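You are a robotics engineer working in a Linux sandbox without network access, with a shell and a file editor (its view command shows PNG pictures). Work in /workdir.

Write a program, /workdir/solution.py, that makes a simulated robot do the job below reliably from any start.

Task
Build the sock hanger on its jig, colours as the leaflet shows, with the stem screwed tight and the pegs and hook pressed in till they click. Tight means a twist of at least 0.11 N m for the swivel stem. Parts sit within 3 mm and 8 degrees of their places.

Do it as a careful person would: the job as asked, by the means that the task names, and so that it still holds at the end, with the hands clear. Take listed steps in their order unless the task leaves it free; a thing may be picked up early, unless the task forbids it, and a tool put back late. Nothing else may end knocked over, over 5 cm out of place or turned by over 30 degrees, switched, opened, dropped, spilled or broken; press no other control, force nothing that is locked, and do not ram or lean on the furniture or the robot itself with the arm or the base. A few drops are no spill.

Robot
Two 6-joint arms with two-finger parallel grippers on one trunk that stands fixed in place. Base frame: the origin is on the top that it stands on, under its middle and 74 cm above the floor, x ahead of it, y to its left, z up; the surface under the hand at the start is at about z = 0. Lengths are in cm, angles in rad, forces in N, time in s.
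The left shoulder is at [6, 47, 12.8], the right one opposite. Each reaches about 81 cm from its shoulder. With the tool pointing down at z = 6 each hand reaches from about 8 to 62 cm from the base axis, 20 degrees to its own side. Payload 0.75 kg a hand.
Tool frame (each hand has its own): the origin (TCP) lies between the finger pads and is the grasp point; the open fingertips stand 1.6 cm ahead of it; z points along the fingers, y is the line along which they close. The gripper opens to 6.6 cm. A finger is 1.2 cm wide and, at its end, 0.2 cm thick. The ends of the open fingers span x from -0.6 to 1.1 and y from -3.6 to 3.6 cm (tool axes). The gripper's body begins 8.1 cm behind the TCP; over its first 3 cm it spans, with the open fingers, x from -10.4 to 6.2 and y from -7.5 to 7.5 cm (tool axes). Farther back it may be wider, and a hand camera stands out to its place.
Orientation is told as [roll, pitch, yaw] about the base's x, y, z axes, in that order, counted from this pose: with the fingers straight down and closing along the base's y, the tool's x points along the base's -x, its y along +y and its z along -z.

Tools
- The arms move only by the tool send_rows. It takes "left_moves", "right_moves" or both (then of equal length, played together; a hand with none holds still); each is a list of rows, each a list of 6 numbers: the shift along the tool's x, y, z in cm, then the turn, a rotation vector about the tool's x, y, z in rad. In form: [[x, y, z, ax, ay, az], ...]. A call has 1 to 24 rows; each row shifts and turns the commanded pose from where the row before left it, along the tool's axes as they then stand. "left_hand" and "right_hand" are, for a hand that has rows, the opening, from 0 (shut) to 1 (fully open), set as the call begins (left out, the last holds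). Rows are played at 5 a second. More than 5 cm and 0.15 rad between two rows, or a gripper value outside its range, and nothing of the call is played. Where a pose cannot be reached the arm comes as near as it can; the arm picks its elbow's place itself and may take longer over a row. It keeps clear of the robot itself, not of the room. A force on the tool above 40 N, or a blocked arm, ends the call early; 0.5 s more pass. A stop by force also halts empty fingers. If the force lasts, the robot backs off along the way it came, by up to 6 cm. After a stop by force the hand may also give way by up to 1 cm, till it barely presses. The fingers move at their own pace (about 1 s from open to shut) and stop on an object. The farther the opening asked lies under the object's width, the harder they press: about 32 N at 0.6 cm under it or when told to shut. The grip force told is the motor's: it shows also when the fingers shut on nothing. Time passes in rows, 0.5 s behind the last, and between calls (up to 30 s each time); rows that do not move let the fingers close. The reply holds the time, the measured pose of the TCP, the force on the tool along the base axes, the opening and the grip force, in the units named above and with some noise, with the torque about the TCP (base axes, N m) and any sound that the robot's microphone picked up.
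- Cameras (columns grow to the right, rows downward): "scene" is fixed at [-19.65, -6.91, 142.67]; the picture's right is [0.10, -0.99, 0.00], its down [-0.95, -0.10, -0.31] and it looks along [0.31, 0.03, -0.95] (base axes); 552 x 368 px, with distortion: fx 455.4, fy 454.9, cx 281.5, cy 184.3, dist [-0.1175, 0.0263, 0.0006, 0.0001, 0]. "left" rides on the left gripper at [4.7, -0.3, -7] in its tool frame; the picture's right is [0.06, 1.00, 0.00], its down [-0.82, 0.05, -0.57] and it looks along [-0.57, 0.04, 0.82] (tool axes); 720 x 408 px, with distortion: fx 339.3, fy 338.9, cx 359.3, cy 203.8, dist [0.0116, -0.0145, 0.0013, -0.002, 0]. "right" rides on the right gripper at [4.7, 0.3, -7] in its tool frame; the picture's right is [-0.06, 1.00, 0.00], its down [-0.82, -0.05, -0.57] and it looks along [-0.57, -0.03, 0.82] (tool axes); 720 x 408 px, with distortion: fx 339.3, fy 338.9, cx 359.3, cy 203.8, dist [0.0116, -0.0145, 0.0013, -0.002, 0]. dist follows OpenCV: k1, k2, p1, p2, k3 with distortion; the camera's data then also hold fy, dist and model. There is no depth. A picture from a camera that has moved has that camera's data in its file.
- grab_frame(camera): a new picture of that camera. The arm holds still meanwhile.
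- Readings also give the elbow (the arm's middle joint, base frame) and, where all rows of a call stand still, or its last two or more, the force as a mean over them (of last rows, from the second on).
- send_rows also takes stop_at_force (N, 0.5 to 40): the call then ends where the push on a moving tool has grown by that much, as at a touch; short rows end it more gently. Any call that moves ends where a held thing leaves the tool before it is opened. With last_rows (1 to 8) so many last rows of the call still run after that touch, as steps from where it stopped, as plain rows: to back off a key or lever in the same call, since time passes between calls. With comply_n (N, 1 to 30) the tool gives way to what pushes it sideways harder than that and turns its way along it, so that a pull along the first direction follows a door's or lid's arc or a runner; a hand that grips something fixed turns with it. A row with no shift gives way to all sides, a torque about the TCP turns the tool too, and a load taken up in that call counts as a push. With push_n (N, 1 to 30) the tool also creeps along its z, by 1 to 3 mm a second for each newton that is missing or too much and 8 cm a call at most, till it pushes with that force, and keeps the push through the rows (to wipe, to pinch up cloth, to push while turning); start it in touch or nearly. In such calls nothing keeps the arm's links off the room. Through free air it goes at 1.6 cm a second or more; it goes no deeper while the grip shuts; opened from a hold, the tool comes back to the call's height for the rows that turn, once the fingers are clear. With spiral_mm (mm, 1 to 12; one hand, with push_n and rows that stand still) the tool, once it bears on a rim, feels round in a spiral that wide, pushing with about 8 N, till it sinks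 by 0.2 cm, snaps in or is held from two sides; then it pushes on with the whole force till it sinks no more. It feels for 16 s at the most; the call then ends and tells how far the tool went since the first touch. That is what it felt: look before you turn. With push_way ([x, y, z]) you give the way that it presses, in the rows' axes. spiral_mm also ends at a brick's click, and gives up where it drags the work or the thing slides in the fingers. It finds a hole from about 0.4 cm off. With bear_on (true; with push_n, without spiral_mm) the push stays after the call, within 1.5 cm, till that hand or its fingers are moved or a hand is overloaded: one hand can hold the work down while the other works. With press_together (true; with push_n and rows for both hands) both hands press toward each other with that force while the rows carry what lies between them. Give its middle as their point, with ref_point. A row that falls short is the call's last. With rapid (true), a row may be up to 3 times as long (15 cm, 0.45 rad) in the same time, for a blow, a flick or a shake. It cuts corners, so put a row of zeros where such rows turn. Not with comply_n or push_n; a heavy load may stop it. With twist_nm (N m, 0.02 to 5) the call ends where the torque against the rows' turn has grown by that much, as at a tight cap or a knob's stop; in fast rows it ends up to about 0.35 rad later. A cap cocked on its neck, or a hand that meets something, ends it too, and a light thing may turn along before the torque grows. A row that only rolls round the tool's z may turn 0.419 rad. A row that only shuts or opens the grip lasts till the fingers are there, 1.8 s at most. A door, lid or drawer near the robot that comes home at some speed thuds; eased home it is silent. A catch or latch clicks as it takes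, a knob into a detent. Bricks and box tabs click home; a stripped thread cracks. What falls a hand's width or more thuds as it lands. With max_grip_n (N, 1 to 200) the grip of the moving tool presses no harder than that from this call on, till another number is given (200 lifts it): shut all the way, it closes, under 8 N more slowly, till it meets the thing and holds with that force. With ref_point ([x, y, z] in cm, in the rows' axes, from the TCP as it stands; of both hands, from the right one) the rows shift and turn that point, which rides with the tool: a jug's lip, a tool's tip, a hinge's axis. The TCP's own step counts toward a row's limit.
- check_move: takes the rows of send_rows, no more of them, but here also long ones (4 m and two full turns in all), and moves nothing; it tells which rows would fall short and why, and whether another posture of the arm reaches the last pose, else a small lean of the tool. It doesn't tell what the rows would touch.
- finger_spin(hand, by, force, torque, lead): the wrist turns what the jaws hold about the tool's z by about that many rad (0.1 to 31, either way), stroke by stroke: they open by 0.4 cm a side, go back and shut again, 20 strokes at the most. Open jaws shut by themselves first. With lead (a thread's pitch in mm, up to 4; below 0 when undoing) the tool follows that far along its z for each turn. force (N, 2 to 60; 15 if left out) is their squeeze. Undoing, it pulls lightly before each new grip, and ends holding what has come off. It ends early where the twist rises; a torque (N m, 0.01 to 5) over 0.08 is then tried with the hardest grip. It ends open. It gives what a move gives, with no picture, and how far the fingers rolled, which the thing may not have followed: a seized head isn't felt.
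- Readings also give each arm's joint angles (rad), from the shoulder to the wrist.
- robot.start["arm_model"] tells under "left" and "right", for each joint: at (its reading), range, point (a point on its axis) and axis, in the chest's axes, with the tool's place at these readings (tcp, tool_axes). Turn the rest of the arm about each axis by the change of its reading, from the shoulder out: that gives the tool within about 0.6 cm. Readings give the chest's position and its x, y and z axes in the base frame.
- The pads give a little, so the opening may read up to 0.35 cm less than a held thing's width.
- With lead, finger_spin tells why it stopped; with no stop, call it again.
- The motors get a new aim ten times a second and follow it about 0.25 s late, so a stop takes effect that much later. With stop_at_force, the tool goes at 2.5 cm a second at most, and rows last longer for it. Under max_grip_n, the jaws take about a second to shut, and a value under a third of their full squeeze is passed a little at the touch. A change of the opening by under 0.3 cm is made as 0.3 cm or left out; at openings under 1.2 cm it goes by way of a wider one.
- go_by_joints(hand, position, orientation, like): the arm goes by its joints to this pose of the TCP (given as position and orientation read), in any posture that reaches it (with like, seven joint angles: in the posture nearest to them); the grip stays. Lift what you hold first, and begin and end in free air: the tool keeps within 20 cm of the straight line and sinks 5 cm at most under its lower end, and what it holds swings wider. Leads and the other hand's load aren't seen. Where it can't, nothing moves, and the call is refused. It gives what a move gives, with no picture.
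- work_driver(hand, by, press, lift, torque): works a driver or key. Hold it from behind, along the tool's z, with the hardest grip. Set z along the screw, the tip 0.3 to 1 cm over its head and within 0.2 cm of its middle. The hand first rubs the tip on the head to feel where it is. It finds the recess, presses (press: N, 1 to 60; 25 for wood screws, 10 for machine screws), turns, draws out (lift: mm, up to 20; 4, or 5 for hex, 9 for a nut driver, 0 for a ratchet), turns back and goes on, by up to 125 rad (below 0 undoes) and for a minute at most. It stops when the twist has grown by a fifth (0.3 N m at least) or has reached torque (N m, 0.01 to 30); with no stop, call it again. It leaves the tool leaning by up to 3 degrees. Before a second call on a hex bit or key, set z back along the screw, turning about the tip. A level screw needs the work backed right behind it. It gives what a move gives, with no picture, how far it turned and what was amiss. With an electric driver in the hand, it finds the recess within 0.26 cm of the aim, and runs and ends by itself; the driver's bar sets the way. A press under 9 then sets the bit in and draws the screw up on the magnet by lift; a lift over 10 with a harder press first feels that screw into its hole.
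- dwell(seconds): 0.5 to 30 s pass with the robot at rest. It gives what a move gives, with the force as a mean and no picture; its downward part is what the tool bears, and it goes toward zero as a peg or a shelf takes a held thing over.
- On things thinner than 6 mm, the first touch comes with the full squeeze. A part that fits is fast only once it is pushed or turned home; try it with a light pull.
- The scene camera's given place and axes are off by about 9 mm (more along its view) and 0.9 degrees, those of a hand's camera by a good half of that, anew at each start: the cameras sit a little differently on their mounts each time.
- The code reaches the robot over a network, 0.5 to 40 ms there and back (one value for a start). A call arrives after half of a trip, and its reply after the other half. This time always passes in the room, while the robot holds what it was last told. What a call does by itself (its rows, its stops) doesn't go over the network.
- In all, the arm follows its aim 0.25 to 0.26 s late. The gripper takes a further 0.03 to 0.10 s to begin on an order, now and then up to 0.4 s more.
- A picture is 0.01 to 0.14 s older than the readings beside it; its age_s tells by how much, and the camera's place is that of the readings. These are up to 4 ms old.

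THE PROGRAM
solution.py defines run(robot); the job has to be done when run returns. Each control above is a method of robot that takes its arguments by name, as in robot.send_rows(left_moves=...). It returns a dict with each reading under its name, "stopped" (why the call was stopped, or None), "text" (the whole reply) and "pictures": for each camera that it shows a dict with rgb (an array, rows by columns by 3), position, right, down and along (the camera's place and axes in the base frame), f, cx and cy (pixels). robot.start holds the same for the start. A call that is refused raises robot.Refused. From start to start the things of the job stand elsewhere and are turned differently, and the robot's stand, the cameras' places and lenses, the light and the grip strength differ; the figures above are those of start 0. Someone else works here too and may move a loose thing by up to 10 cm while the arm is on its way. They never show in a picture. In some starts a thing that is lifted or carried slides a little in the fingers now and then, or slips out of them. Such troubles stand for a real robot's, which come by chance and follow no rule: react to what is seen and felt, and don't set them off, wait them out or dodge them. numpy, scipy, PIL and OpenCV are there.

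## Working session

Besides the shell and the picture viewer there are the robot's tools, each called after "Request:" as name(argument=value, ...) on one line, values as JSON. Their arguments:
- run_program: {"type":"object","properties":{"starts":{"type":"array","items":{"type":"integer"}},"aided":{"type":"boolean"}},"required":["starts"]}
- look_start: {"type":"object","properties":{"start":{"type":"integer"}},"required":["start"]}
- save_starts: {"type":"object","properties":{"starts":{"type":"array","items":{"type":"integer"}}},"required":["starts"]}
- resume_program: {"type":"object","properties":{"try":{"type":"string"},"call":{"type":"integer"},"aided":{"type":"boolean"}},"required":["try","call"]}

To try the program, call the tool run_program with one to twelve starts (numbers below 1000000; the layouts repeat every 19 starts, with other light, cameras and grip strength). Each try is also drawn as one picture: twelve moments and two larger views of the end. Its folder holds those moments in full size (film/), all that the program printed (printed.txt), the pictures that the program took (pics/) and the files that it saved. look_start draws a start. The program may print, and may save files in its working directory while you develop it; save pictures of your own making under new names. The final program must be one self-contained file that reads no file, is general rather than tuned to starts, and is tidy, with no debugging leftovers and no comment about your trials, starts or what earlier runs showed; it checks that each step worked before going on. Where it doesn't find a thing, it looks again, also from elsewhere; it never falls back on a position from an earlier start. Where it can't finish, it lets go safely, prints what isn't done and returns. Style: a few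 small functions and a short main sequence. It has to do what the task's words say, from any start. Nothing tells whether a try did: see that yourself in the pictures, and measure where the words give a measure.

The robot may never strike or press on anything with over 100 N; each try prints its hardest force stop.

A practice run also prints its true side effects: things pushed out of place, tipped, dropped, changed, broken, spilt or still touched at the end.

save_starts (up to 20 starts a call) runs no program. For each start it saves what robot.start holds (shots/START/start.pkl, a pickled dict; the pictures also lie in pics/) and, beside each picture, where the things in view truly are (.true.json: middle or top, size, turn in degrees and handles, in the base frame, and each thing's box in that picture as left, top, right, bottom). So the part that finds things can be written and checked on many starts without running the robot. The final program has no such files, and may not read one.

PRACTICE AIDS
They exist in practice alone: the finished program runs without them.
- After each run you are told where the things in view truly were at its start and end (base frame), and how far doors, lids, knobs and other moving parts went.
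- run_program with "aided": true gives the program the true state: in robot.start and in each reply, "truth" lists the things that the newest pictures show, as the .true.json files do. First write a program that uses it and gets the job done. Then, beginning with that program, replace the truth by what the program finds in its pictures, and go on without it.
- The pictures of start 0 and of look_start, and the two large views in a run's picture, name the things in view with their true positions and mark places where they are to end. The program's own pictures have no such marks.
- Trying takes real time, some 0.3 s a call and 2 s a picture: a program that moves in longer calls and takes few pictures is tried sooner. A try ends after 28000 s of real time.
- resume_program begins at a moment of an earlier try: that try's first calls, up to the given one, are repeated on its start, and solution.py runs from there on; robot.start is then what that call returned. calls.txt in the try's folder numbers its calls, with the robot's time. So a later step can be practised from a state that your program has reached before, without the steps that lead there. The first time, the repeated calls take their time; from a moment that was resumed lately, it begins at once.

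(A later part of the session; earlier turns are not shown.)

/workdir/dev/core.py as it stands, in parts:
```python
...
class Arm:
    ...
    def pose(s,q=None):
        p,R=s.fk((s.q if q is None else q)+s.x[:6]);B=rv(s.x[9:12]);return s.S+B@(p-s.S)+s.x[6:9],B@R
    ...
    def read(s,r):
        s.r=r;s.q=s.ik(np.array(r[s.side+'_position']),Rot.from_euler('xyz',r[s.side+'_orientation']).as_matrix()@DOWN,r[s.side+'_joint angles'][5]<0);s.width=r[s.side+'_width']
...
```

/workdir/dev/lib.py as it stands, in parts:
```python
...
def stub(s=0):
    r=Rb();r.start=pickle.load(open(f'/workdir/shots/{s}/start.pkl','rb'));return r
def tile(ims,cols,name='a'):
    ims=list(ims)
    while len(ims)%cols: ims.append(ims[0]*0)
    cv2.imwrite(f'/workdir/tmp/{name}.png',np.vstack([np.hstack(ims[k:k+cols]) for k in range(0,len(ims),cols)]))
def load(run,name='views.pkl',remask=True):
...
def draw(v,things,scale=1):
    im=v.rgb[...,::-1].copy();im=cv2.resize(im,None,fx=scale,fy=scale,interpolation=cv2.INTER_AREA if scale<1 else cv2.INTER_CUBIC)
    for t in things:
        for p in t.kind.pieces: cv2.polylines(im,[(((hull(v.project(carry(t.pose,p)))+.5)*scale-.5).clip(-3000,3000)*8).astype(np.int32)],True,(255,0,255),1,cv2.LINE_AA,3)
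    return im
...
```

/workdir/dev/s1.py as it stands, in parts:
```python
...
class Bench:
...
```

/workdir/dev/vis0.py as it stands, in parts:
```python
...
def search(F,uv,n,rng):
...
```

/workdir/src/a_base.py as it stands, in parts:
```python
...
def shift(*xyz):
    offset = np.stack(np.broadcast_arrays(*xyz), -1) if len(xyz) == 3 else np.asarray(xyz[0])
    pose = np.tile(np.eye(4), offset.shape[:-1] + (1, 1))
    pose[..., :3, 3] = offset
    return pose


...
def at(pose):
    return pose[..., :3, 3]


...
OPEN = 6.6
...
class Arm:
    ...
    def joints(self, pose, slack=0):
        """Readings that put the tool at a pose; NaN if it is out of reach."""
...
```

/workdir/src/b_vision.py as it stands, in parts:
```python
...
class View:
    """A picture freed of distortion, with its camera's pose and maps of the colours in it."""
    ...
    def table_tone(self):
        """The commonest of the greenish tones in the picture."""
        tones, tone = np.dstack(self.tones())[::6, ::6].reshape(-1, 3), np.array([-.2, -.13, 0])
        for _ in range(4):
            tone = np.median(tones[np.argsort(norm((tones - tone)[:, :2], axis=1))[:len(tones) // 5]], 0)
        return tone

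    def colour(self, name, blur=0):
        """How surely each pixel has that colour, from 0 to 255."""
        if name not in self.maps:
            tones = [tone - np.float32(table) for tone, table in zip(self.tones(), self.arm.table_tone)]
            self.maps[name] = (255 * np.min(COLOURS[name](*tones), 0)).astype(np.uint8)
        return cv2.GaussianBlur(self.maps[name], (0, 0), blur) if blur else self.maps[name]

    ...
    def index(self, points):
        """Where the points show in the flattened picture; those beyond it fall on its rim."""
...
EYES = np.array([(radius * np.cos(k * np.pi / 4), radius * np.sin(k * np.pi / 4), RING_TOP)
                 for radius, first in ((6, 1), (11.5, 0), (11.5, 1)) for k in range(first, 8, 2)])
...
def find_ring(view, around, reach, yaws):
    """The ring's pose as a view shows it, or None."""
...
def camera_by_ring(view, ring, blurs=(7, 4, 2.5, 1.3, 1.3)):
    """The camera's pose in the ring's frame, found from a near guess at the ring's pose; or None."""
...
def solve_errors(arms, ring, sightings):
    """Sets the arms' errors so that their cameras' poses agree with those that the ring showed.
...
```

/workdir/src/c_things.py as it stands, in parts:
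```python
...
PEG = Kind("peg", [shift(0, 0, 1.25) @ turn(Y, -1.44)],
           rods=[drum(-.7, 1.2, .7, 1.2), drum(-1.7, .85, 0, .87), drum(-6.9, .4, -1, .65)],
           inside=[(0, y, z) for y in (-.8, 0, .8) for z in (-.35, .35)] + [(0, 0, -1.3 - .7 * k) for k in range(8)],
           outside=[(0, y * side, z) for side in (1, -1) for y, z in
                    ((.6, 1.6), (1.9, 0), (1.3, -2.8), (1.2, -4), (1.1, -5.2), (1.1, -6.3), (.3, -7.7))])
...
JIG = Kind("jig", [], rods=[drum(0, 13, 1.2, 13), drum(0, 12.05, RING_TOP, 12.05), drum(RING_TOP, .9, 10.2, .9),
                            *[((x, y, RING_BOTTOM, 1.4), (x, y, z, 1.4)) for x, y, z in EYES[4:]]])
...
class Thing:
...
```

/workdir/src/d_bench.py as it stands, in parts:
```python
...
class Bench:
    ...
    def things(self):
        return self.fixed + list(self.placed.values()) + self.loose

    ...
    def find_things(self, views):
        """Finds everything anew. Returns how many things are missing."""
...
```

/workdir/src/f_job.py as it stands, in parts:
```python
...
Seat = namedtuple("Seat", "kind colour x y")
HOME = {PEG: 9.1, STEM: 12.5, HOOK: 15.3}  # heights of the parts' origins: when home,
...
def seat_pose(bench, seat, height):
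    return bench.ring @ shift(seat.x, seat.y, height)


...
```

View /workdir/runs/068_start137/film.png

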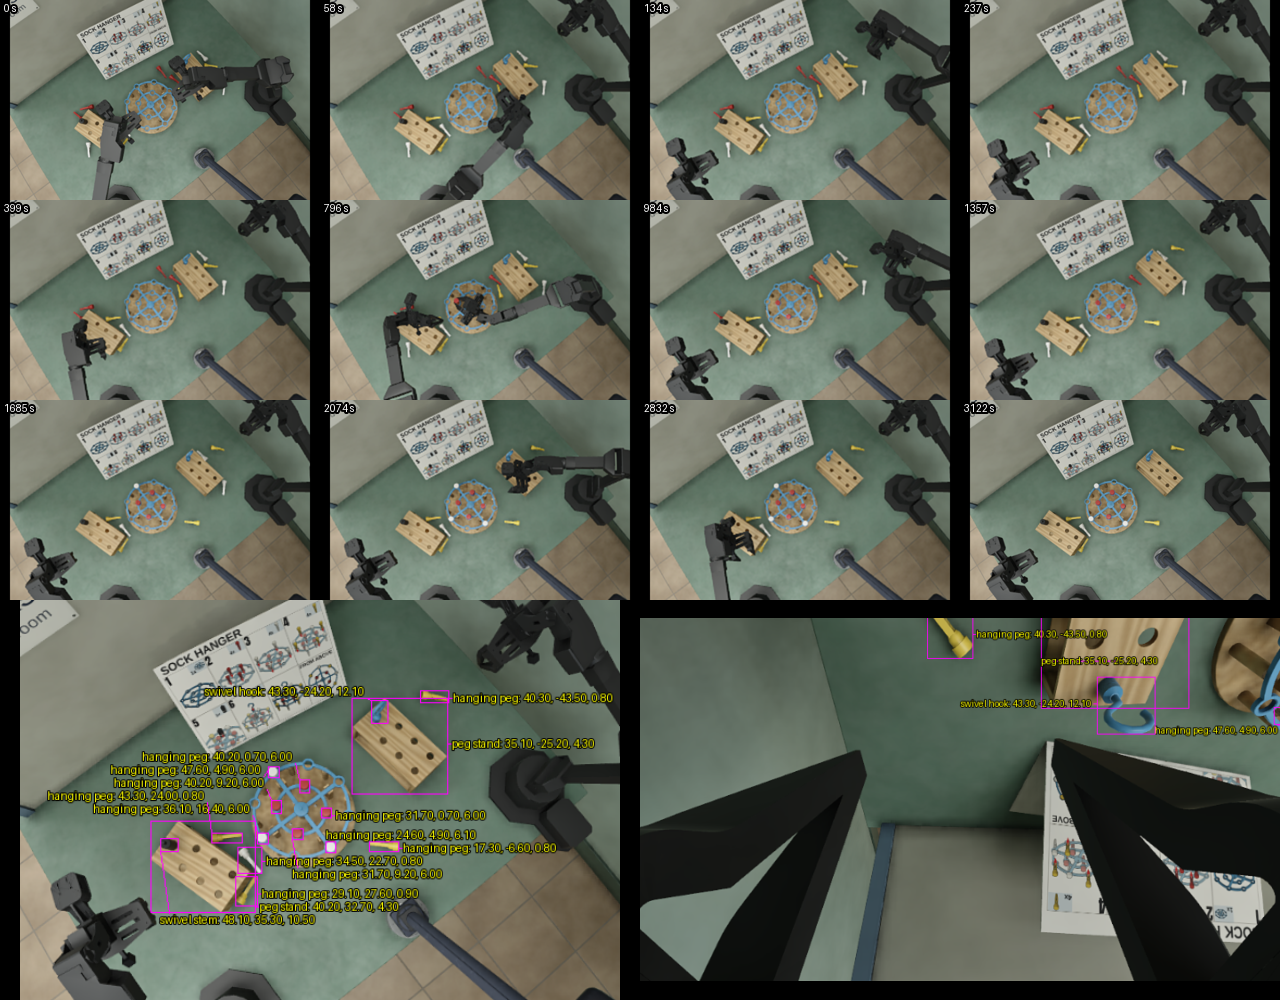

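```bash
cd /workdir && cat dev/pics.py; cat dev/lib.py; cat dev/shim.py; cat dev/build.sh; ls runs/068_start137/pics | wc -l; ls runs/068_start137/pics | tail -8; tail -5 runs/068_start137/calls.txt
```

```text
# pics.py RUN from to [n]: the hand pictures of an unaided run between two calls -> tmp/a.png
import cv2,glob,numpy as np,re,sys
run,a,b=sys.argv[1],int(sys.argv[2]),int(sys.argv[3])
fs=sorted(glob.glob(f'/workdir/runs/{run}/pics/*.png'),key=lambda f:int(re.search(r'(\d+)_\w+\.png',f)[1]))
fs=[f for f in fs if not f.split('/')[-1].startswith('000')]
calls=[l.split() for l in open(f'/workdir/runs/{run}/calls.txt') if 'grab' in l]
sel=[(c,f) for c,f in zip(calls,fs) if a<=int(c[0])<=b]
print([(c[0],c[1],f.split('/')[-1]) for c,f in sel])
ims=[]
for c,f in sel[:6]:
    im=cv2.imread(f);cv2.putText(im,c[0]+' '+f.split('/')[-1],(5,20),0,.7,(0,255,255),2);ims.append(im)
if len(ims)%2: ims.append(ims[0]*0)
cv2.imwrite('/workdir/tmp/a.png',np.vstack([np.hstack(ims[k:k+2]) for k in range(0,len(ims),2)]))
import glob,pickle,time,sys,json
src=''.join(open(f).read() for f in sorted(glob.glob('/workdir/src/[a-y]_*.py')))
open('/workdir/tmp/full.py','w').write(src)
exec(compile(src,'/workdir/tmp/full.py','exec'))
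np.set_printoptions(linewidth=200,suppress=True,precision=2)
class Rb: pass
def stub(s=0):
    r=Rb();r.start=pickle.load(open(f'/workdir/shots/{s}/start.pkl','rb'));return r
def tile(ims,cols,name='a'):
    ims=list(ims)
    while len(ims)%cols: ims.append(ims[0]*0)
    cv2.imwrite(f'/workdir/tmp/{name}.png',np.vstack([np.hstack(ims[k:k+cols]) for k in range(0,len(ims),cols)]))
def load(run,name='views.pkl',remask=True):
    d=pickle.load(open(sorted(glob.glob(f'/workdir/runs/{run}/{name}'))[-1],'rb'));r=stub(0);arms={}
    for side,a in d['arms'].items():
        arms[side]=Arm(r,side);arms[side].__dict__.update(a)
    V=[]
    for x in d['views']:
        v=View.__new__(View);v.__dict__.update(x);v.arm=A=arms[x['arm']];V.append(v);A.q=v.q
        if remask:
            v.clear=np.pad(np.ones(np.subtract(v.size[::-1], 6), np.uint8), 3)
            for p in A.fingers(): v.hide(p)
    return V,arms,d
def truth(s):
    T={}
    for f in glob.glob(f'/workdir/shots/{s%19}/pics/*.true.json'):
        for t in json.load(open(f))['things']: T[(t['name'],tuple(t['centre']))]=t
    return list(T.values())
PAL=dict(blue=(255,120,0),red=(0,0,255),yellow=(0,255,255),white=(255,255,255),wood=(30,90,130),black=(160,0,160))
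def draw(v,things,scale=1):
    im=v.rgb[...,::-1].copy();im=cv2.resize(im,None,fx=scale,fy=scale,interpolation=cv2.INTER_AREA if scale<1 else cv2.INTER_CUBIC)
    for t in things:
        for p in t.kind.pieces: cv2.polylines(im,[(((hull(v.project(carry(t.pose,p)))+.5)*scale-.5).clip(-3000,3000)*8).astype(np.int32)],True,(255,0,255),1,cv2.LINE_AA,3)
    return im
def scatter(x,y,g=None,title='',size=(300,250)):
    im=np.full((size[1],size[0],3),255,np.uint8);a,b=np.abs(x).max()*1.05+1e-9,np.abs(y).max()*1.05+1e-9
    cv2.line(im,(0,size[1]//2),(size[0],size[1]//2),(200,)*3);cv2.line(im,(size[0]//2,0),(size[0]//2,size[1]),(200,)*3);cv2.rectangle(im,(0,0),(size[0]-1,size[1]-1),(0,0,0))
    C=np.random.default_rng(0).integers(0,220,(500,3))
    for k,(u,v) in enumerate(zip(x,y)): cv2.circle(im,(int((u/a+1)/2*size[0]),int((1-v/b)/2*size[1])),2,C[0 if g is None else int(g[k])].tolist(),-1)
    cv2.putText(im,'%s x%.3g y%.3g'%(title,a,b),(3,12),0,.42,(0,0,0));return im
KINDS={k.name:k for k in (PEG,STEM,HOOK,STAND,LEAFLET)}
class Dump:
    def __init__(s,run):
        s.d=d=pickle.load(open(glob.glob(f'/workdir/runs/{run}/dump.pkl')[0],'rb'));s.b=s.bench(d['state']);s.W=d['W'];s.ev=d['events']
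    def bench(s,st):
        if isinstance(st,int): st=s.ev[st]['state']
        b=Bench(stub(0));T=lambda x:Thing(KINDS[x[0]],x[1],x[2].copy())
        b.ring=st['ring'];b.loose=[T(x) for x in st['loose']];b.unseen=UNSEEN if st['unseen'] else []
        b.placed={Seat(KINDS[x[2]],x[3],x[0],x[1]):T(x[2:]) for x in st['placed']}
        if b.ring is not None: b.fixed.append(Thing(JIG,None,b.ring))
        for a in b.arms:
            a.__dict__.update(st['arms'][a.side]);a.load=a.load and T(a.load)
        return b
    def view(s,n):
        x=s.d['views'][n];v=View.__new__(View);v.__dict__.update(x);v.rgb=cv2.imdecode(x['rgb'],1);v.arm=s.b.arms[x['arm']=='right'];v.maps={};v.n=n;a=v.arm;q,w=a.q,a.width;a.q,a.width=v.q,x['width'];v.fingers=a.fingers()+a.fingers(KNUCKLE_CORNERS);a.q,a.width=q,w;v.uncover();return v
    def true(s,v,name):
        return [carry(s.W,np.array([t['centre']]))[0] for t in v.truth if t['name'].endswith(name)]
def crop(v,p,im,size=(300,300),scale=1):
    c=v.project(np.array([p]))[0];M=np.array([[scale,0,size[0]/2-scale*c[0]],[0,scale,size[1]/2-scale*c[1]]]);return cv2.warpAffine(im,M,size,flags=cv2.INTER_CUBIC)


# ======== dev shim
import pickle as _pk, time as _tm, traceback as _tb
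np.set_printoptions(linewidth=220, suppress=True, precision=2)
_F = open('log.txt', 'w', buffering=1); _D = dict(views=[], calls=0, depth=0, bench=None, truth=[], events=[], last={})
def _log(*a): print(' ' * _D['depth'] + ' '.join(str(x) for x in a), file=_F)
def _fmt(x):
    if isinstance(x, Move): return 'Move(%s room %.2f score %.2f w%s to %s z%s q%s %s)' % (x.arm.side, x.room, x.score, x.width, at(x.poses[-1]), x.poses[-1][:3, 2], x.q, _fmt(x.part))
    if isinstance(x, Thing): return '%s@%s%s' % (x, at(x.pose), x.pose[:3, 2])
    if isinstance(x, Arm): return x.side
    if isinstance(x, Bench): return ''
    if isinstance(x, Seat): return '%s %s(%.1f,%.1f)' % (x.colour, x.kind.name, x.x, x.y)
    if isinstance(x, Kind): return x.name
    if isinstance(x, View): return 'view%d' % x.n
    if isinstance(x, (tuple, list)): return '[' + ' '.join(_fmt(y) for y in x[:5]) + ']'
    if isinstance(x, np.ndarray) and x.size > 8: return 'arr'
    return str(x)
def _W():
    b = _D['bench']; r = [t for t in _D['ring0']]
    return b.ring @ inv(shift(r[0], r[1], 0)) if r and b.ring is not None else np.eye(4)
def _err(t):
    mid = {'peg': -3.1, 'stem': -.6, 'hook': 3.2, 'stand': -3.1}.get(t.kind.name)
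    T = [x for x in _D['truth'] if x['name'].endswith(t.kind.name)]
    if mid is None or not T: return ''
    c = at(inv(_W()) @ t.pose @ shift(0, 0, mid)); x = min(T, key=lambda x: norm(x['centre'] - c))
    return 'TRUE-EST %s tilt %s/%.0f' % (x['centre'] - c, x['tilt'], np.degrees(np.arccos(t.pose[2, 2].clip(-1, 1)))) if norm(x['centre'] - c) < 8 else 'TRUE?'
def _state():
    b = _D['bench']; f = lambda t: (t.kind.name, t.colour, t.pose.copy())
    return dict(loose=[f(t) for t in b.loose], placed=[(k.x, k.y, *f(t)) for k, t in b.placed.items()], ring=b.ring, unseen=bool(b.unseen),
                arms={a.side: dict(q=a.q, aim=a.aim, sag=a.sag, width=a.width, errors=a.errors, table_tone=a.table_tone, mount=a.mount, hold=a.hold, load=a.load and f(a.load)) for a in b.arms})
def _wrap(owner, name, after=None):
    f = getattr(owner, name) if owner else globals()[name]
    def g(*a, **k):
        _log('>', name, *[_fmt(x) for x in a], 'call', _D['calls'], 'ev', len(_D['events'])); _D['depth'] += 1; t = _tm.process_time()
        _D['events'].append(dict(name=name, call=_D['calls'], view=len(_D['views']), state=_state(), args=[_fmt(x) for x in a]))
        try: r = f(*a, **k)
        except Exception as e:
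            _D['depth'] -= 1; _log('!!', name, repr(e)[:200]); raise
        _D['depth'] -= 1; x = after(r, *a) if after else ''
        if r is not None or x: _log('<', name, '' if r is None else _fmt(r), x or '', 'cpu %.1f' % (_tm.process_time() - t))
        return r
    setattr(owner, name, g) if owner else globals().__setitem__(name, g)
def _list(r, b, *a): return ''.join('\n' + ' ' * 12 + _fmt(t) for t in b.loose)
for _n in 'calibrate read_leaflet mount fetch take lay_down push come_near set_in leave press_peg stand_up press_hook tighten_stem stroke clear_hands'.split(): _wrap(None, _n)
_wrap(None, 'plan_pick', lambda r, *a: _err(r[1].part)); _wrap(Bench, 'survey', _list); _wrap(Bench, 'find_things'); _wrap(Bench, 'check', lambda r, b, v: str([len(b.all(PEG, c)) for c in ('red', 'white', 'yellow')]))
_wrap(None, 'watch', lambda r, b, a, *v: '%s hold %s %s %s' % (_fmt(a.load), at(a.hold), a.hold[:3, 2], _err(a.load))); _wrap(Arm, 'press')
_wrap(None, 'inspect', lambda r, b, s: _fmt(b.placed[s]) + ' ' + _err(b.placed[s]) if s in b.placed else 'EMPTY'); _wrap(None, 'plan_lift', lambda r, b, a: str(at(r.poses[-1]) - at(r.poses[0])) if r else 'NONE')
_m = Thing.match
def _match(self, views, poses=None):
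    r = _m(self, views, poses)
    if poses is None and _D['events'][-1]['name'] in ('watch', 'inspect'): _log('match', self, '%.2f seen %.2f' % r)
    return r
Thing.match = _match
_pic = Bench.picture
def _picture(self, arm):
    v = _pic(self, arm); v.n = len(_D['views']); _log('pic', v.n, arm.side, 'call', _D['calls'], at(v.pose))
    _D['views'].append(dict(v.__dict__, rgb=cv2.imencode('.jpg', v.rgb, [1, 97, cv2.IMWRITE_JPEG_SAMPLING_FACTOR, cv2.IMWRITE_JPEG_SAMPLING_FACTOR_444])[1], clear=None, maps={}, arm=arm.side, width=arm.width, truth=_D['truth'], call=_D['calls'])); return v
Bench.picture = _picture
_sl = Arm.slide
def _slide(self, goal, *a, **k):
    try: return _sl(self, goal, *a, **k)
    finally: _log('   miss', at(self.tool()) - at(goal))
Arm.slide = _slide
class _Robot:
    def __init__(s, r): s.r, s.start, s.Refused = r, r.start, r.Refused
    def seen(s, r):
        _D['calls'] += 1
        if r.get('pictures') and 'truth' in r:
            _D['truth'] = r['truth']
            for t in r['truth']:
                if t['name'] == 'hanger ring' and not _D['ring0']: _D['ring0'] = t['centre']
        return r
    def go_by_joints(s, **k):
        r = s.seen(s.r.go_by_joints(**k)); _log(' .', _D['calls'], 'go_by_joints'); return r
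    def grab_frame(s, **k): return s.seen(s.r.grab_frame(**k))
    def send_rows(s, **k):
        r = s.seen(s.r.send_rows(**k)); side = 'left' if 'left_moves' in k else 'right'; a = _D['bench'].arms[side == 'right']; a.read(r)
        _log(' .', _D['calls'], r['time_s'], side[0], len(k[side + '_moves']), at(a.tool()), 'F', r[side + '_wrist_force'], 'Tz', r[side + '_ft_torque'][2], 'w', r[side + '_width'], r[side + '_grasp_force'], 'q', a.q[3:], ('HEARD %s' % r['heard']) if r.get('heard') else '', ('STOP ' + r['stopped']) if r['stopped'] else '')
        odd = [l for l in r['text'].split('\n') if l.strip() and not l.startswith(('time_s', 'left_', 'right_', 'left joints', 'right joints', 'chest', 'heard', 'stops so', 'stopped'))]
        if odd: _log('TEXT', odd)
        return r
_init = Bench.__init__
def _binit(self, robot):
    _D['bench'] = self; _D['ring0'] = []; _init(self, robot)
    if globals().get('_SETUP'): _SETUP(self)
Bench.__init__ = _binit
_run = run
def run(robot):
    t = _tm.time()
    try: _run(_Robot(robot))
    except Exception: _log(_tb.format_exc()); print(_tb.format_exc()[-700:])
    finally:
        _pk.dump(dict(views=_D['views'], events=_D['events'], state=_state(), W=_W()), open('dump.pkl', 'wb'))
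        print('calls', _D['calls'], 'pics', len(_D['views']), 'real %.0f cpu %.0f' % (_tm.time() - t, _tm.process_time()))
#!/bin/sh
# dev build: sh dev/build.sh [extra files]; final build: sh dev/build.sh final
cd /workdir
if [ "$1" = final ]; then cat src/[a-y]_*.py > solution.py; else cat src/[a-y]_*.py dev/shim.py "$@" > solution.py; fi
python -m py_compile solution.py && wc -l solution.py
1376
951_left.json
951_left.png
957_left.json
957_left.png
973_left.json
973_left.png
991_left.json
991_left.png
1885 3098.5 s grab_frame
1886 3115.2 s go_by_joints
1887 3120.6 s send_rows
1888 3121.3 s send_rows
1889 3122.1 s go_by_joints
```

```bash
cd /workdir && grep -n grab runs/068_start137/calls.txt | tail -50 | awk '{printf "%s %s | ", $1,$2}'; echo; cat runs/068_start137/pics/991_left.json | head -30; python - <<'E'
import json,glob,re,numpy as np
fs=sorted(glob.glob('/workdir/runs/068_start137/pics/*.json'),key=lambda f:int(re.search(r'(\d+)_\w+\.json',f)[1]))
for f in fs[-48:]:
    d=json.load(open(f)); 
    p=np.array(d['position']);a=np.array(d['along']); print(f.split('/')[-1],p.round(1),(p-a*p[2]/a[2]).round(1))
E
```

```text
1781:1781 2951.8 | 1783:1783 2953.5 | 1785:1785 2954.9 | 1787:1787 2956.6 | 1789:1789 2958.4 | 1791:1791 2960.1 | 1793:1793 2961.9 | 1795:1795 2963.8 | 1797:1797 2965.8 | 1800:1800 2971.0 | 1802:1802 2972.7 | 1804:1804 2974.1 | 1806:1806 2975.8 | 1808:1808 2977.4 | 1810:1810 2979.1 | 1812:1812 2980.7 | 1814:1814 2982.4 | 1816:1816 2984.7 | 1818:1818 2987.5 | 1821:1821 2992.0 | 1824:1824 3010.4 | 1826:1826 3011.7 | 1828:1828 3013.1 | 1830:1830 3014.2 | 1832:1832 3015.7 | 1834:1834 3017.2 | 1836:1836 3019.6 | 1838:1838 3021.3 | 1840:1840 3022.9 | 1842:1842 3024.6 | 1844:1844 3027.8 | 1847:1847 3033.9 | 1849:1849 3035.4 | 1851:1851 3036.8 | 1853:1853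 3038.7 | 1855:1855 3040.4 | 1857:1857 3041.8 | 1859:1859 3043.3 | 1861:1861 3045.8 | 1863:1863 3047.7 | 1866:1866 3071.6 | 1868:1868 3073.1 | 1870:1870 3075.3 | 1872:1872 3078.4 | 1874:1874 3080.7 | 1877:1877 3088.9 | 1879:1879 3090.4 | 1881:1881 3092.7 | 1883:1883 3095.0 | 1885:1885 3098.5 | 
{"position": [21.21, 24.42, 19.88], "right": [0.7094, -0.7045, 0.0221], "down": [-0.6648, -0.6582, 0.3532], "along": [-0.2342, -0.2653, -0.9353], "f": 339.3, "cx": 359.3, "cy": 203.8, "fy": 338.9, "dist": [0.0116, -0.0145, 0.0013, -0.002, 0], "model": "radial", "age_s": 0.071}1857_left.json [16.2 38.2 35. ] [16. 28.  0.]
1859_left.json [30.7 38.2 34.6] [30.3 27.9  0. ]
1861_left.json [35.2 40.  35.2] [46.1 40.1 -0. ]
1863_left.json [34.8 26.8 35.1] [46.3 27.3  0. ]
1865_left.json [30.9 18.9 32. ] [31.4 14.5  0. ]
1867_left.json [34.8 14.  34.8] [46.5 14.4  0. ]
1869_left.json [21.2 14.1 35.8] [16.9 14.6  0. ]
1872_right.json [ 26.2 -40.1  32.6] [ 31.5 -39.7   0. ]
1874_right.json [ 15.8 -40.4  32.9] [ 15.8 -39.8   0. ]
1876_right.json [ 16.  -37.9  34.9] [ 15.6 -26.9   0. ]
1878_right.json [ 31.2 -37.9  35.2] [ 31.2 -26.5   0. ]
1880_right.json [ 34.8 -40.2  35.1] [ 45.6 -39.7   0. ]
1882_right.json [ 35.1 -27.2  35.2] [ 46.  -26.8   0. ]
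1884_right.json [ 31.  -19.1  32.8] [ 31.3 -13.6   0. ]
1887_right.json [ 21.  -14.   32.6] [ 15.9 -13.6   0. ]
1889_right.json [ 36.1 -14.2  31.2] [ 45.7 -13.7   0. ]
1891_left.json [31.8 16.4 26.8] [63.9  4.4  0. ]
1894_right.json [34.9 -7.4 32. ] [61.9 -7.6  0. ]
1897_left.json [26.7 36.6 32.4] [31.6 36.9  0. ]
1899_left.json [27.4 33.3 32.4] [27.4 29.   0. ]
1901_left.json [30.7 24.2 32.1] [35.6 24.6  0. ]
1903_left.json [31.  20.8 32.3] [36.3 21.1  0. ]
1905_left.json [24.5 16.1 32.3] [25.1 16.5  0. ]
1907_left.json [19.9  9.8 32. ] [20.6  5.3  0. ]
1909_left.json [36.6 16.3 34.9] [48.4 16.9  0. ]
1911_left.json [43.2 28.7 35.9] [49.1 29.3  0. ]
1913_left.json [41.7 37.  35.2] [53.  37.5  0. ]
1915_left.json [39.5 41.2 32.5] [44.8 41.5  0. ]
1917_left.json [40.4  4.3 34.3] [51.9  5.   0. ]
1920_right.json [ 29.1 -37.6  32.4] [ 28.9 -32.    0. ]
1922_right.json [ 22.  -38.   35.2] [ 22.  -26.7   0. ]
1924_right.json [ 27.3 -30.4  35.1] [ 27.3 -19.   -0. ]
1926_right.json [ 32.  -31.2  35.3] [ 42.8 -30.6   0. ]
1928_right.json [ 30.5 -18.1  35.2] [ 41.4 -17.7   0. ]
1930_right.json [ 25.  -11.2  35.3] [ 36.1 -10.8   0. ]
1932_right.json [19.9 -6.6 32.6] [25.2 -5.8  0. ]
1934_right.json [36.2 -6.5 35.2] [47.7 -6.4  0. ]
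1936_right.json [ 43.  -23.9  36.3] [ 48.9 -23.9   0. ]
1939_left.json [29.3 50.1 35.4] [39.4 50.4  0. ]
1941_left.json [24.1 49.8 33. ] [23.8 50.5  0. ]
1943_left.json [45.3 49.8 35.3] [55.1 50.8  0. ]
1945_left.json [45.8 32.3 35.4] [56.8 33.4  0. ]
1947_left.json [45.6 16.1 35.4] [56.8 17.9  0. ]
1950_right.json [ 29.2 -50.   35.2] [ 39.6 -49.9   0. ]
1952_right.json [ 24.2 -50.1  33. ] [ 23.6 -49.8   0. ]
1954_right.json [ 45.1 -49.7  35. ] [ 54.9 -49.7   0. ]
1956_right.json [ 46.  -32.8  35.7] [ 56.3 -33.4   0. ]
1958_right.json [ 46.3 -16.8  35.2] [ 56.9 -17.2   0. ]
```

```bash
cd /workdir && python - <<'E'
import cv2,numpy as np
n=['1859_left','1863_left','1865_left','1901_left','1903_left','1905_left']
ims=[]
for k in n:
    im=cv2.imread(f'runs/068_start137/pics/{k}.png');cv2.putText(im,k,(5,20),0,.7,(0,255,255),2);ims.append(im)
cv2.imwrite('tmp/a.png',np.vstack([np.hstack(ims[k:k+2]) for k in range(0,6,2)]))
E
```

```text
(no output)
```

View /workdir/tmp/a.png

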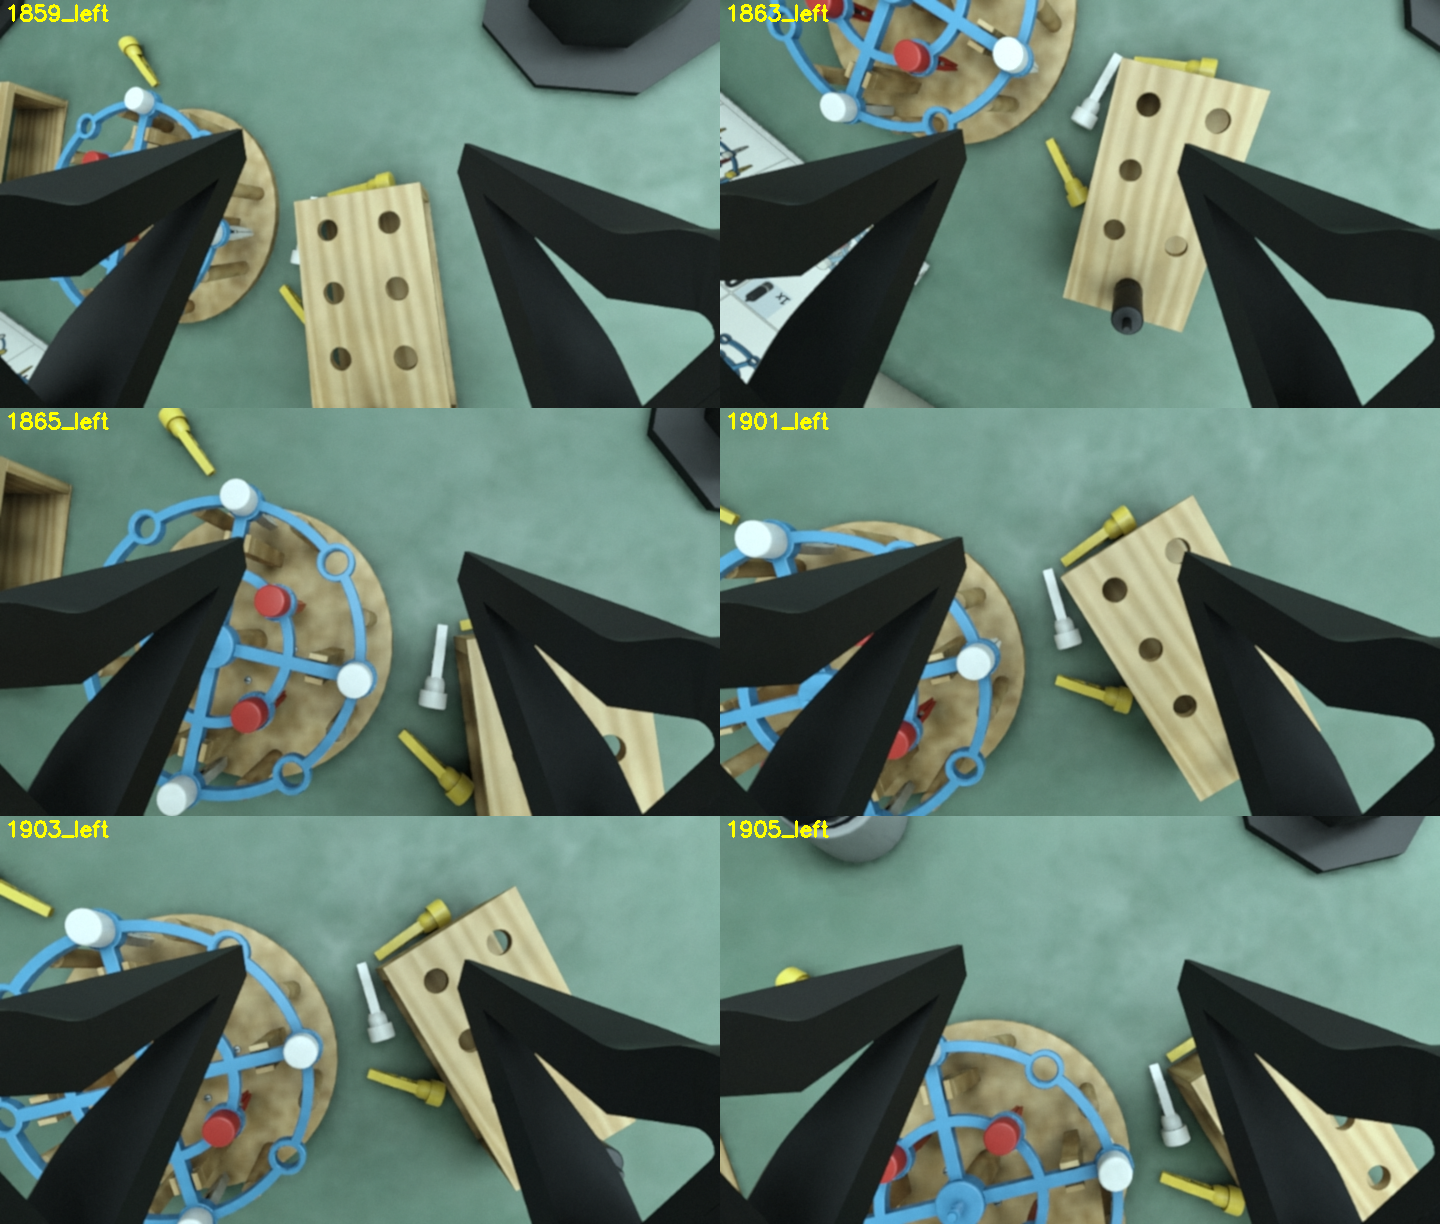

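Request:
save_starts(starts=[137,141])

```text
shots/137: start.pkl, pics/000_scene.true.json, pics/000_right.true.json, pics/000_left.true.json
shots/141: start.pkl, pics/000_scene.true.json, pics/000_right.true.json, pics/000_left.true.json
```

```bash
cd /workdir && cat > dev/offline.py <<'E'
# offline replay of an unaided run's pictures: R=Run('068_start137',137)
exec(open('/workdir/dev/lib.py').read())
import re
class Run:
    def __init__(s,run,start):
        s.dir=f'/workdir/runs/{run}/pics/'
        fs=sorted(glob.glob(s.dir+'*.json'),key=lambda f:int(re.search(r'(\d+)_\w+\.json',f)[1]))
        s.names=[f.split('/')[-1][:-5] for f in fs if not f.split('/')[-1].startswith('000')]
        s.calls=[int(l.split()[0]) for l in open(f'/workdir/runs/{run}/calls.txt') if 'grab' in l]
        s.b=Bench(stub(start))
    def view(s,name,width=OPEN):
        d=json.load(open(s.dir+name+'.json'));d['rgb']=cv2.imread(s.dir+name+'.png')[...,::-1].copy()
        a=s.b.arms[name.endswith('right')]
        told=shift(d['position']);told[:3,:3]=Rotation.from_matrix(np.c_[d['right'],d['down'],d['along']]).as_matrix()
        e,a.errors=a.errors,np.zeros(18);a.q=a.joints(told@inv(a.mount),slack=.5);a.errors=e;a.width=width
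        v=View(d,a);v.name=name;return v
    def calibrate(s):
        b=s.b
        for n in s.names[:2]: v=s.view(n);v.arm.table_tone=v.table_tone()
        ring=find_ring(s.view(s.names[2]),shift(35,0,0),20,np.arange(-.75,.8,.15));ring=shift(0,0,-ring[Z,3])@ring;S=[]
        for n in s.names[3:23]:
            v=s.view(n);r=find_ring(v,ring,7,(-.08,0,.08));c=None if r is None else camera_by_ring(v,r)
            if c is not None: S.append((v,c));ring,m=solve_errors(b.arms,ring,S)
        b.ring=ring;b.fixed.append(Thing(JIG,None,ring));print('ring',at(ring),m.round(1))
    def place(s,n):
        seats=[Seat(PEG,('red','white','yellow')[k//4],x,y) for k,(x,y,_) in enumerate(EYES)]
        s.b.placed={t:Thing(PEG,t.colour,seat_pose(s.b,t,HOME[PEG])) for t in seats[:n]}
E
echo ok
```

```text
ok
```

```bash
cd /workdir && cat > dev/t_137.py <<'E'
exec(open('/workdir/dev/offline.py').read())
R=Run('068_start137',137);R.calibrate();R.place(7);b=R.b
print([a.table_tone for a in b.arms])
k=R.names.index('1859_left')-3
V=[R.view(n) for n in R.names[k:]]
print([v.name for v in V])
print('missing',b.find_things(V))
for t in b.loose: print(t,at(t.pose),t.pose[:3,2])
ims=[]
for v in V:
    if v.name in ('1865_left','1901_left','1903_left'):
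        ims+= [draw(v,b.things()), np.dstack([v.colour('white')]*2+[np.maximum(v.colour('white'),90*(1-v.clear))])]
tile(ims,2)
pickle.dump((b,V),open('tmp/b137.pkl','wb')) if 0 else None
E
OMP_NUM_THREADS=1 python dev/t_137.py
```

```text
ring [36.04  4.93  0.  ] [1.1 1.5 1.  1.6 1.2 0.9 1.1 0.9 0.9 0.8 1.1 1.7 1.3 1.3 2.  1.8 0.8 1.5 1.8 2.5]
[array([-0.18, -0.06,  3.37], dtype=float32), array([-0.21, -0.14,  4.69], dtype=float32)]
['1853_left', '1855_left', '1857_left', '1859_left', '1861_left', '1863_left', '1865_left', '1867_left', '1869_left', '1872_right', '1874_right', '1876_right', '1878_right', '1880_right', '1882_right', '1884_right', '1887_right', '1889_right', '1891_left', '1894_right', '1897_left', '1899_left', '1901_left', '1903_left', '1905_left', '1907_left', '1909_left', '1911_left', '1913_left', '1915_left', '1917_left', '1920_right', '1922_right', '1924_right', '1926_right', '1928_right', '1930_right', '1932_right', '1934_right', '1936_right', '1939_left', '1941_left', '1943_left', '1945_left', '1947_left', '1950_right', '1952_right', '1954_right', '1956_right', '1958_right']
missing 3
blue hook [ 43.4  -24.25   8.9 ] [0. 0. 1.]
wood stand [40.25 32.59  7.4 ] [0. 0. 1.]
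wood stand [ 35.17 -25.25   7.4 ] [0. 0. 1.]
white leaflet [64.99 -6.76 11.26] [ 0.49 -0.08  0.87]
yellow peg [ 42.5  -41.48   1.25] [0.7  0.7  0.13]
yellow peg [15.22 -8.86  1.25] [-0.69 -0.71  0.13]
yellow peg [44.8  27.28  1.25] [-0.81 -0.58  0.13]
```

View /workdir/tmp/a.png

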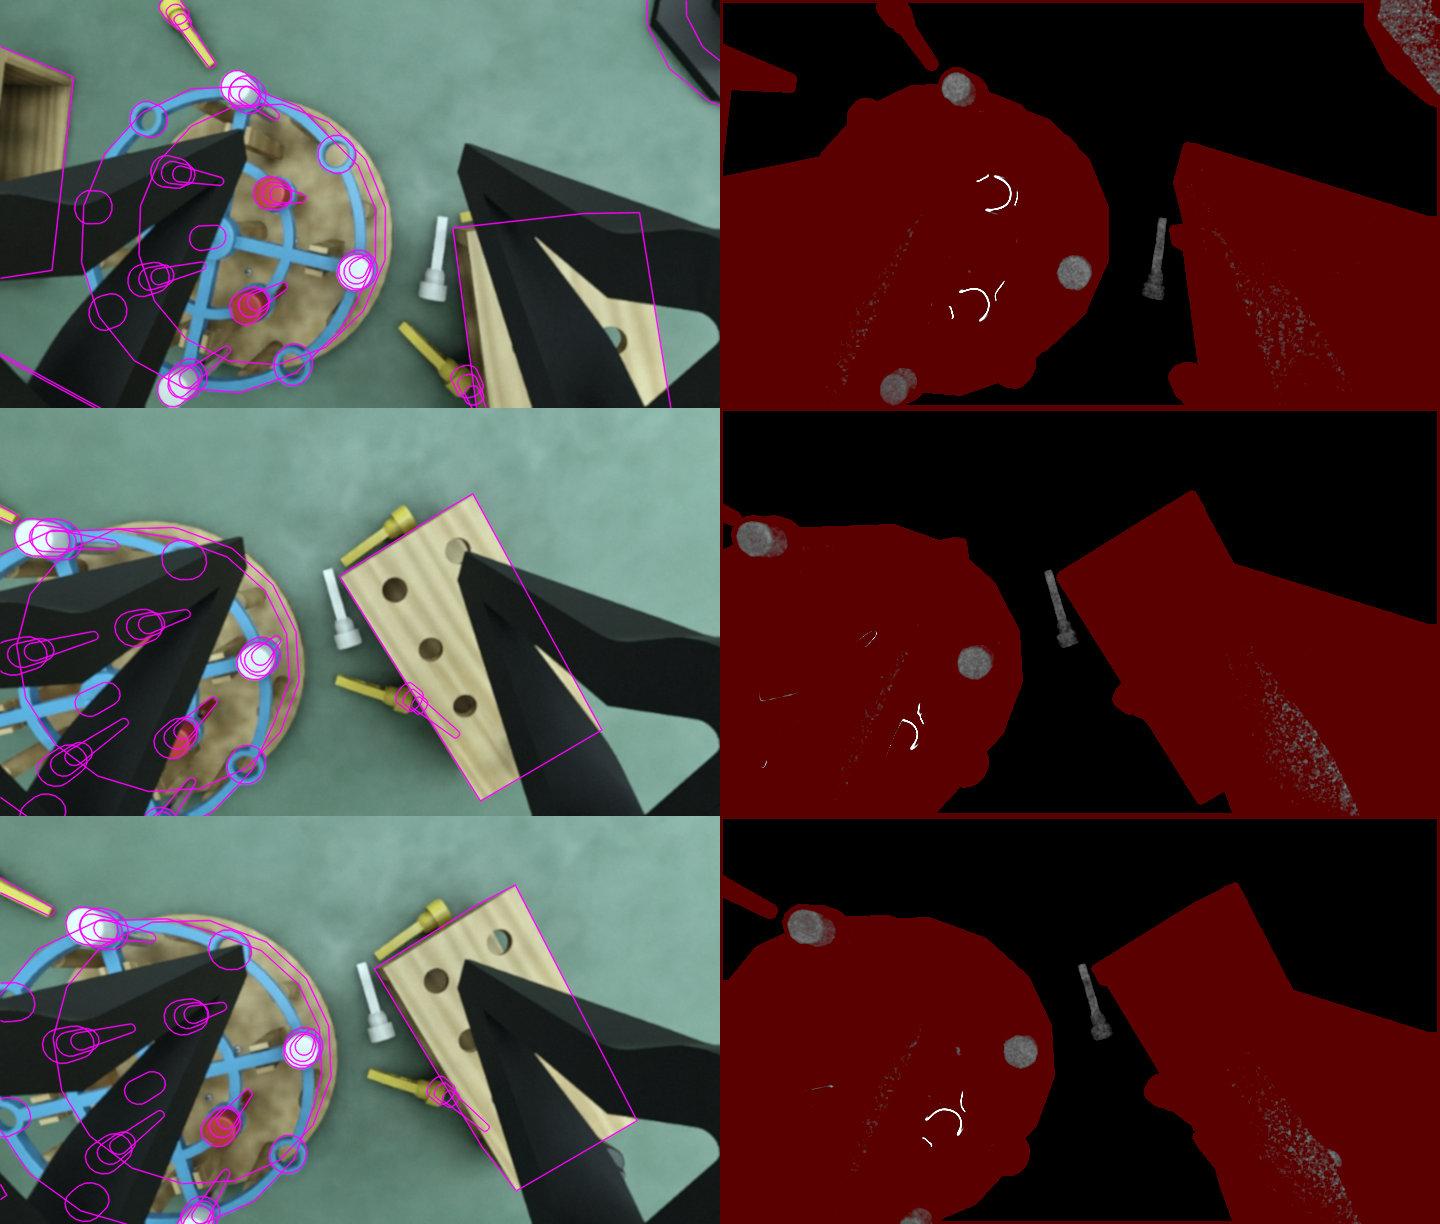

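```bash
cd /workdir && cat > dev/t_tone.py <<'E'
exec(open('/workdir/dev/offline.py').read())
ims=[]
for d in sorted(glob.glob('/workdir/runs/059_*')+glob.glob('/workdir/runs/068_*')):
    run=d.split('/')[-1];st=int(run.split('start')[1])
    R=Run(run,st%19)
    out=[]
    for side in ('left','right'):
        ns=[n for n in R.names[:50] if n.endswith(side)]
        V=[R.view(n) for n in ns]
        T=np.array([v.table_tone() for v in V])
        out.append('%s park %s calib-med %s survey-med %s sd %s'%(side[0],T[0],np.median(T[1:11],0),np.median(T[12:],0),T[12:].std(0)))
        if st==137: ims.append(V[0].rgb[...,::-1])
    print(st,' | '.join(out))
tile(ims,2)
E
OMP_NUM_THREADS=1 python dev/t_tone.py
```

```text
Traceback (most recent call last):
  File "/workdir/dev/t_tone.py", line 11, in <module>
    out.append('%s park %s calib-med %s survey-med %s sd %s'%(side[0],T[0],np.median(T[1:11],0),np.median(T[12:],0),T[12:].std(0)))
                                                                      ~^^^
IndexError: index 0 is out of bounds for axis 0 with size 0
```

View /workdir/tmp/a.png

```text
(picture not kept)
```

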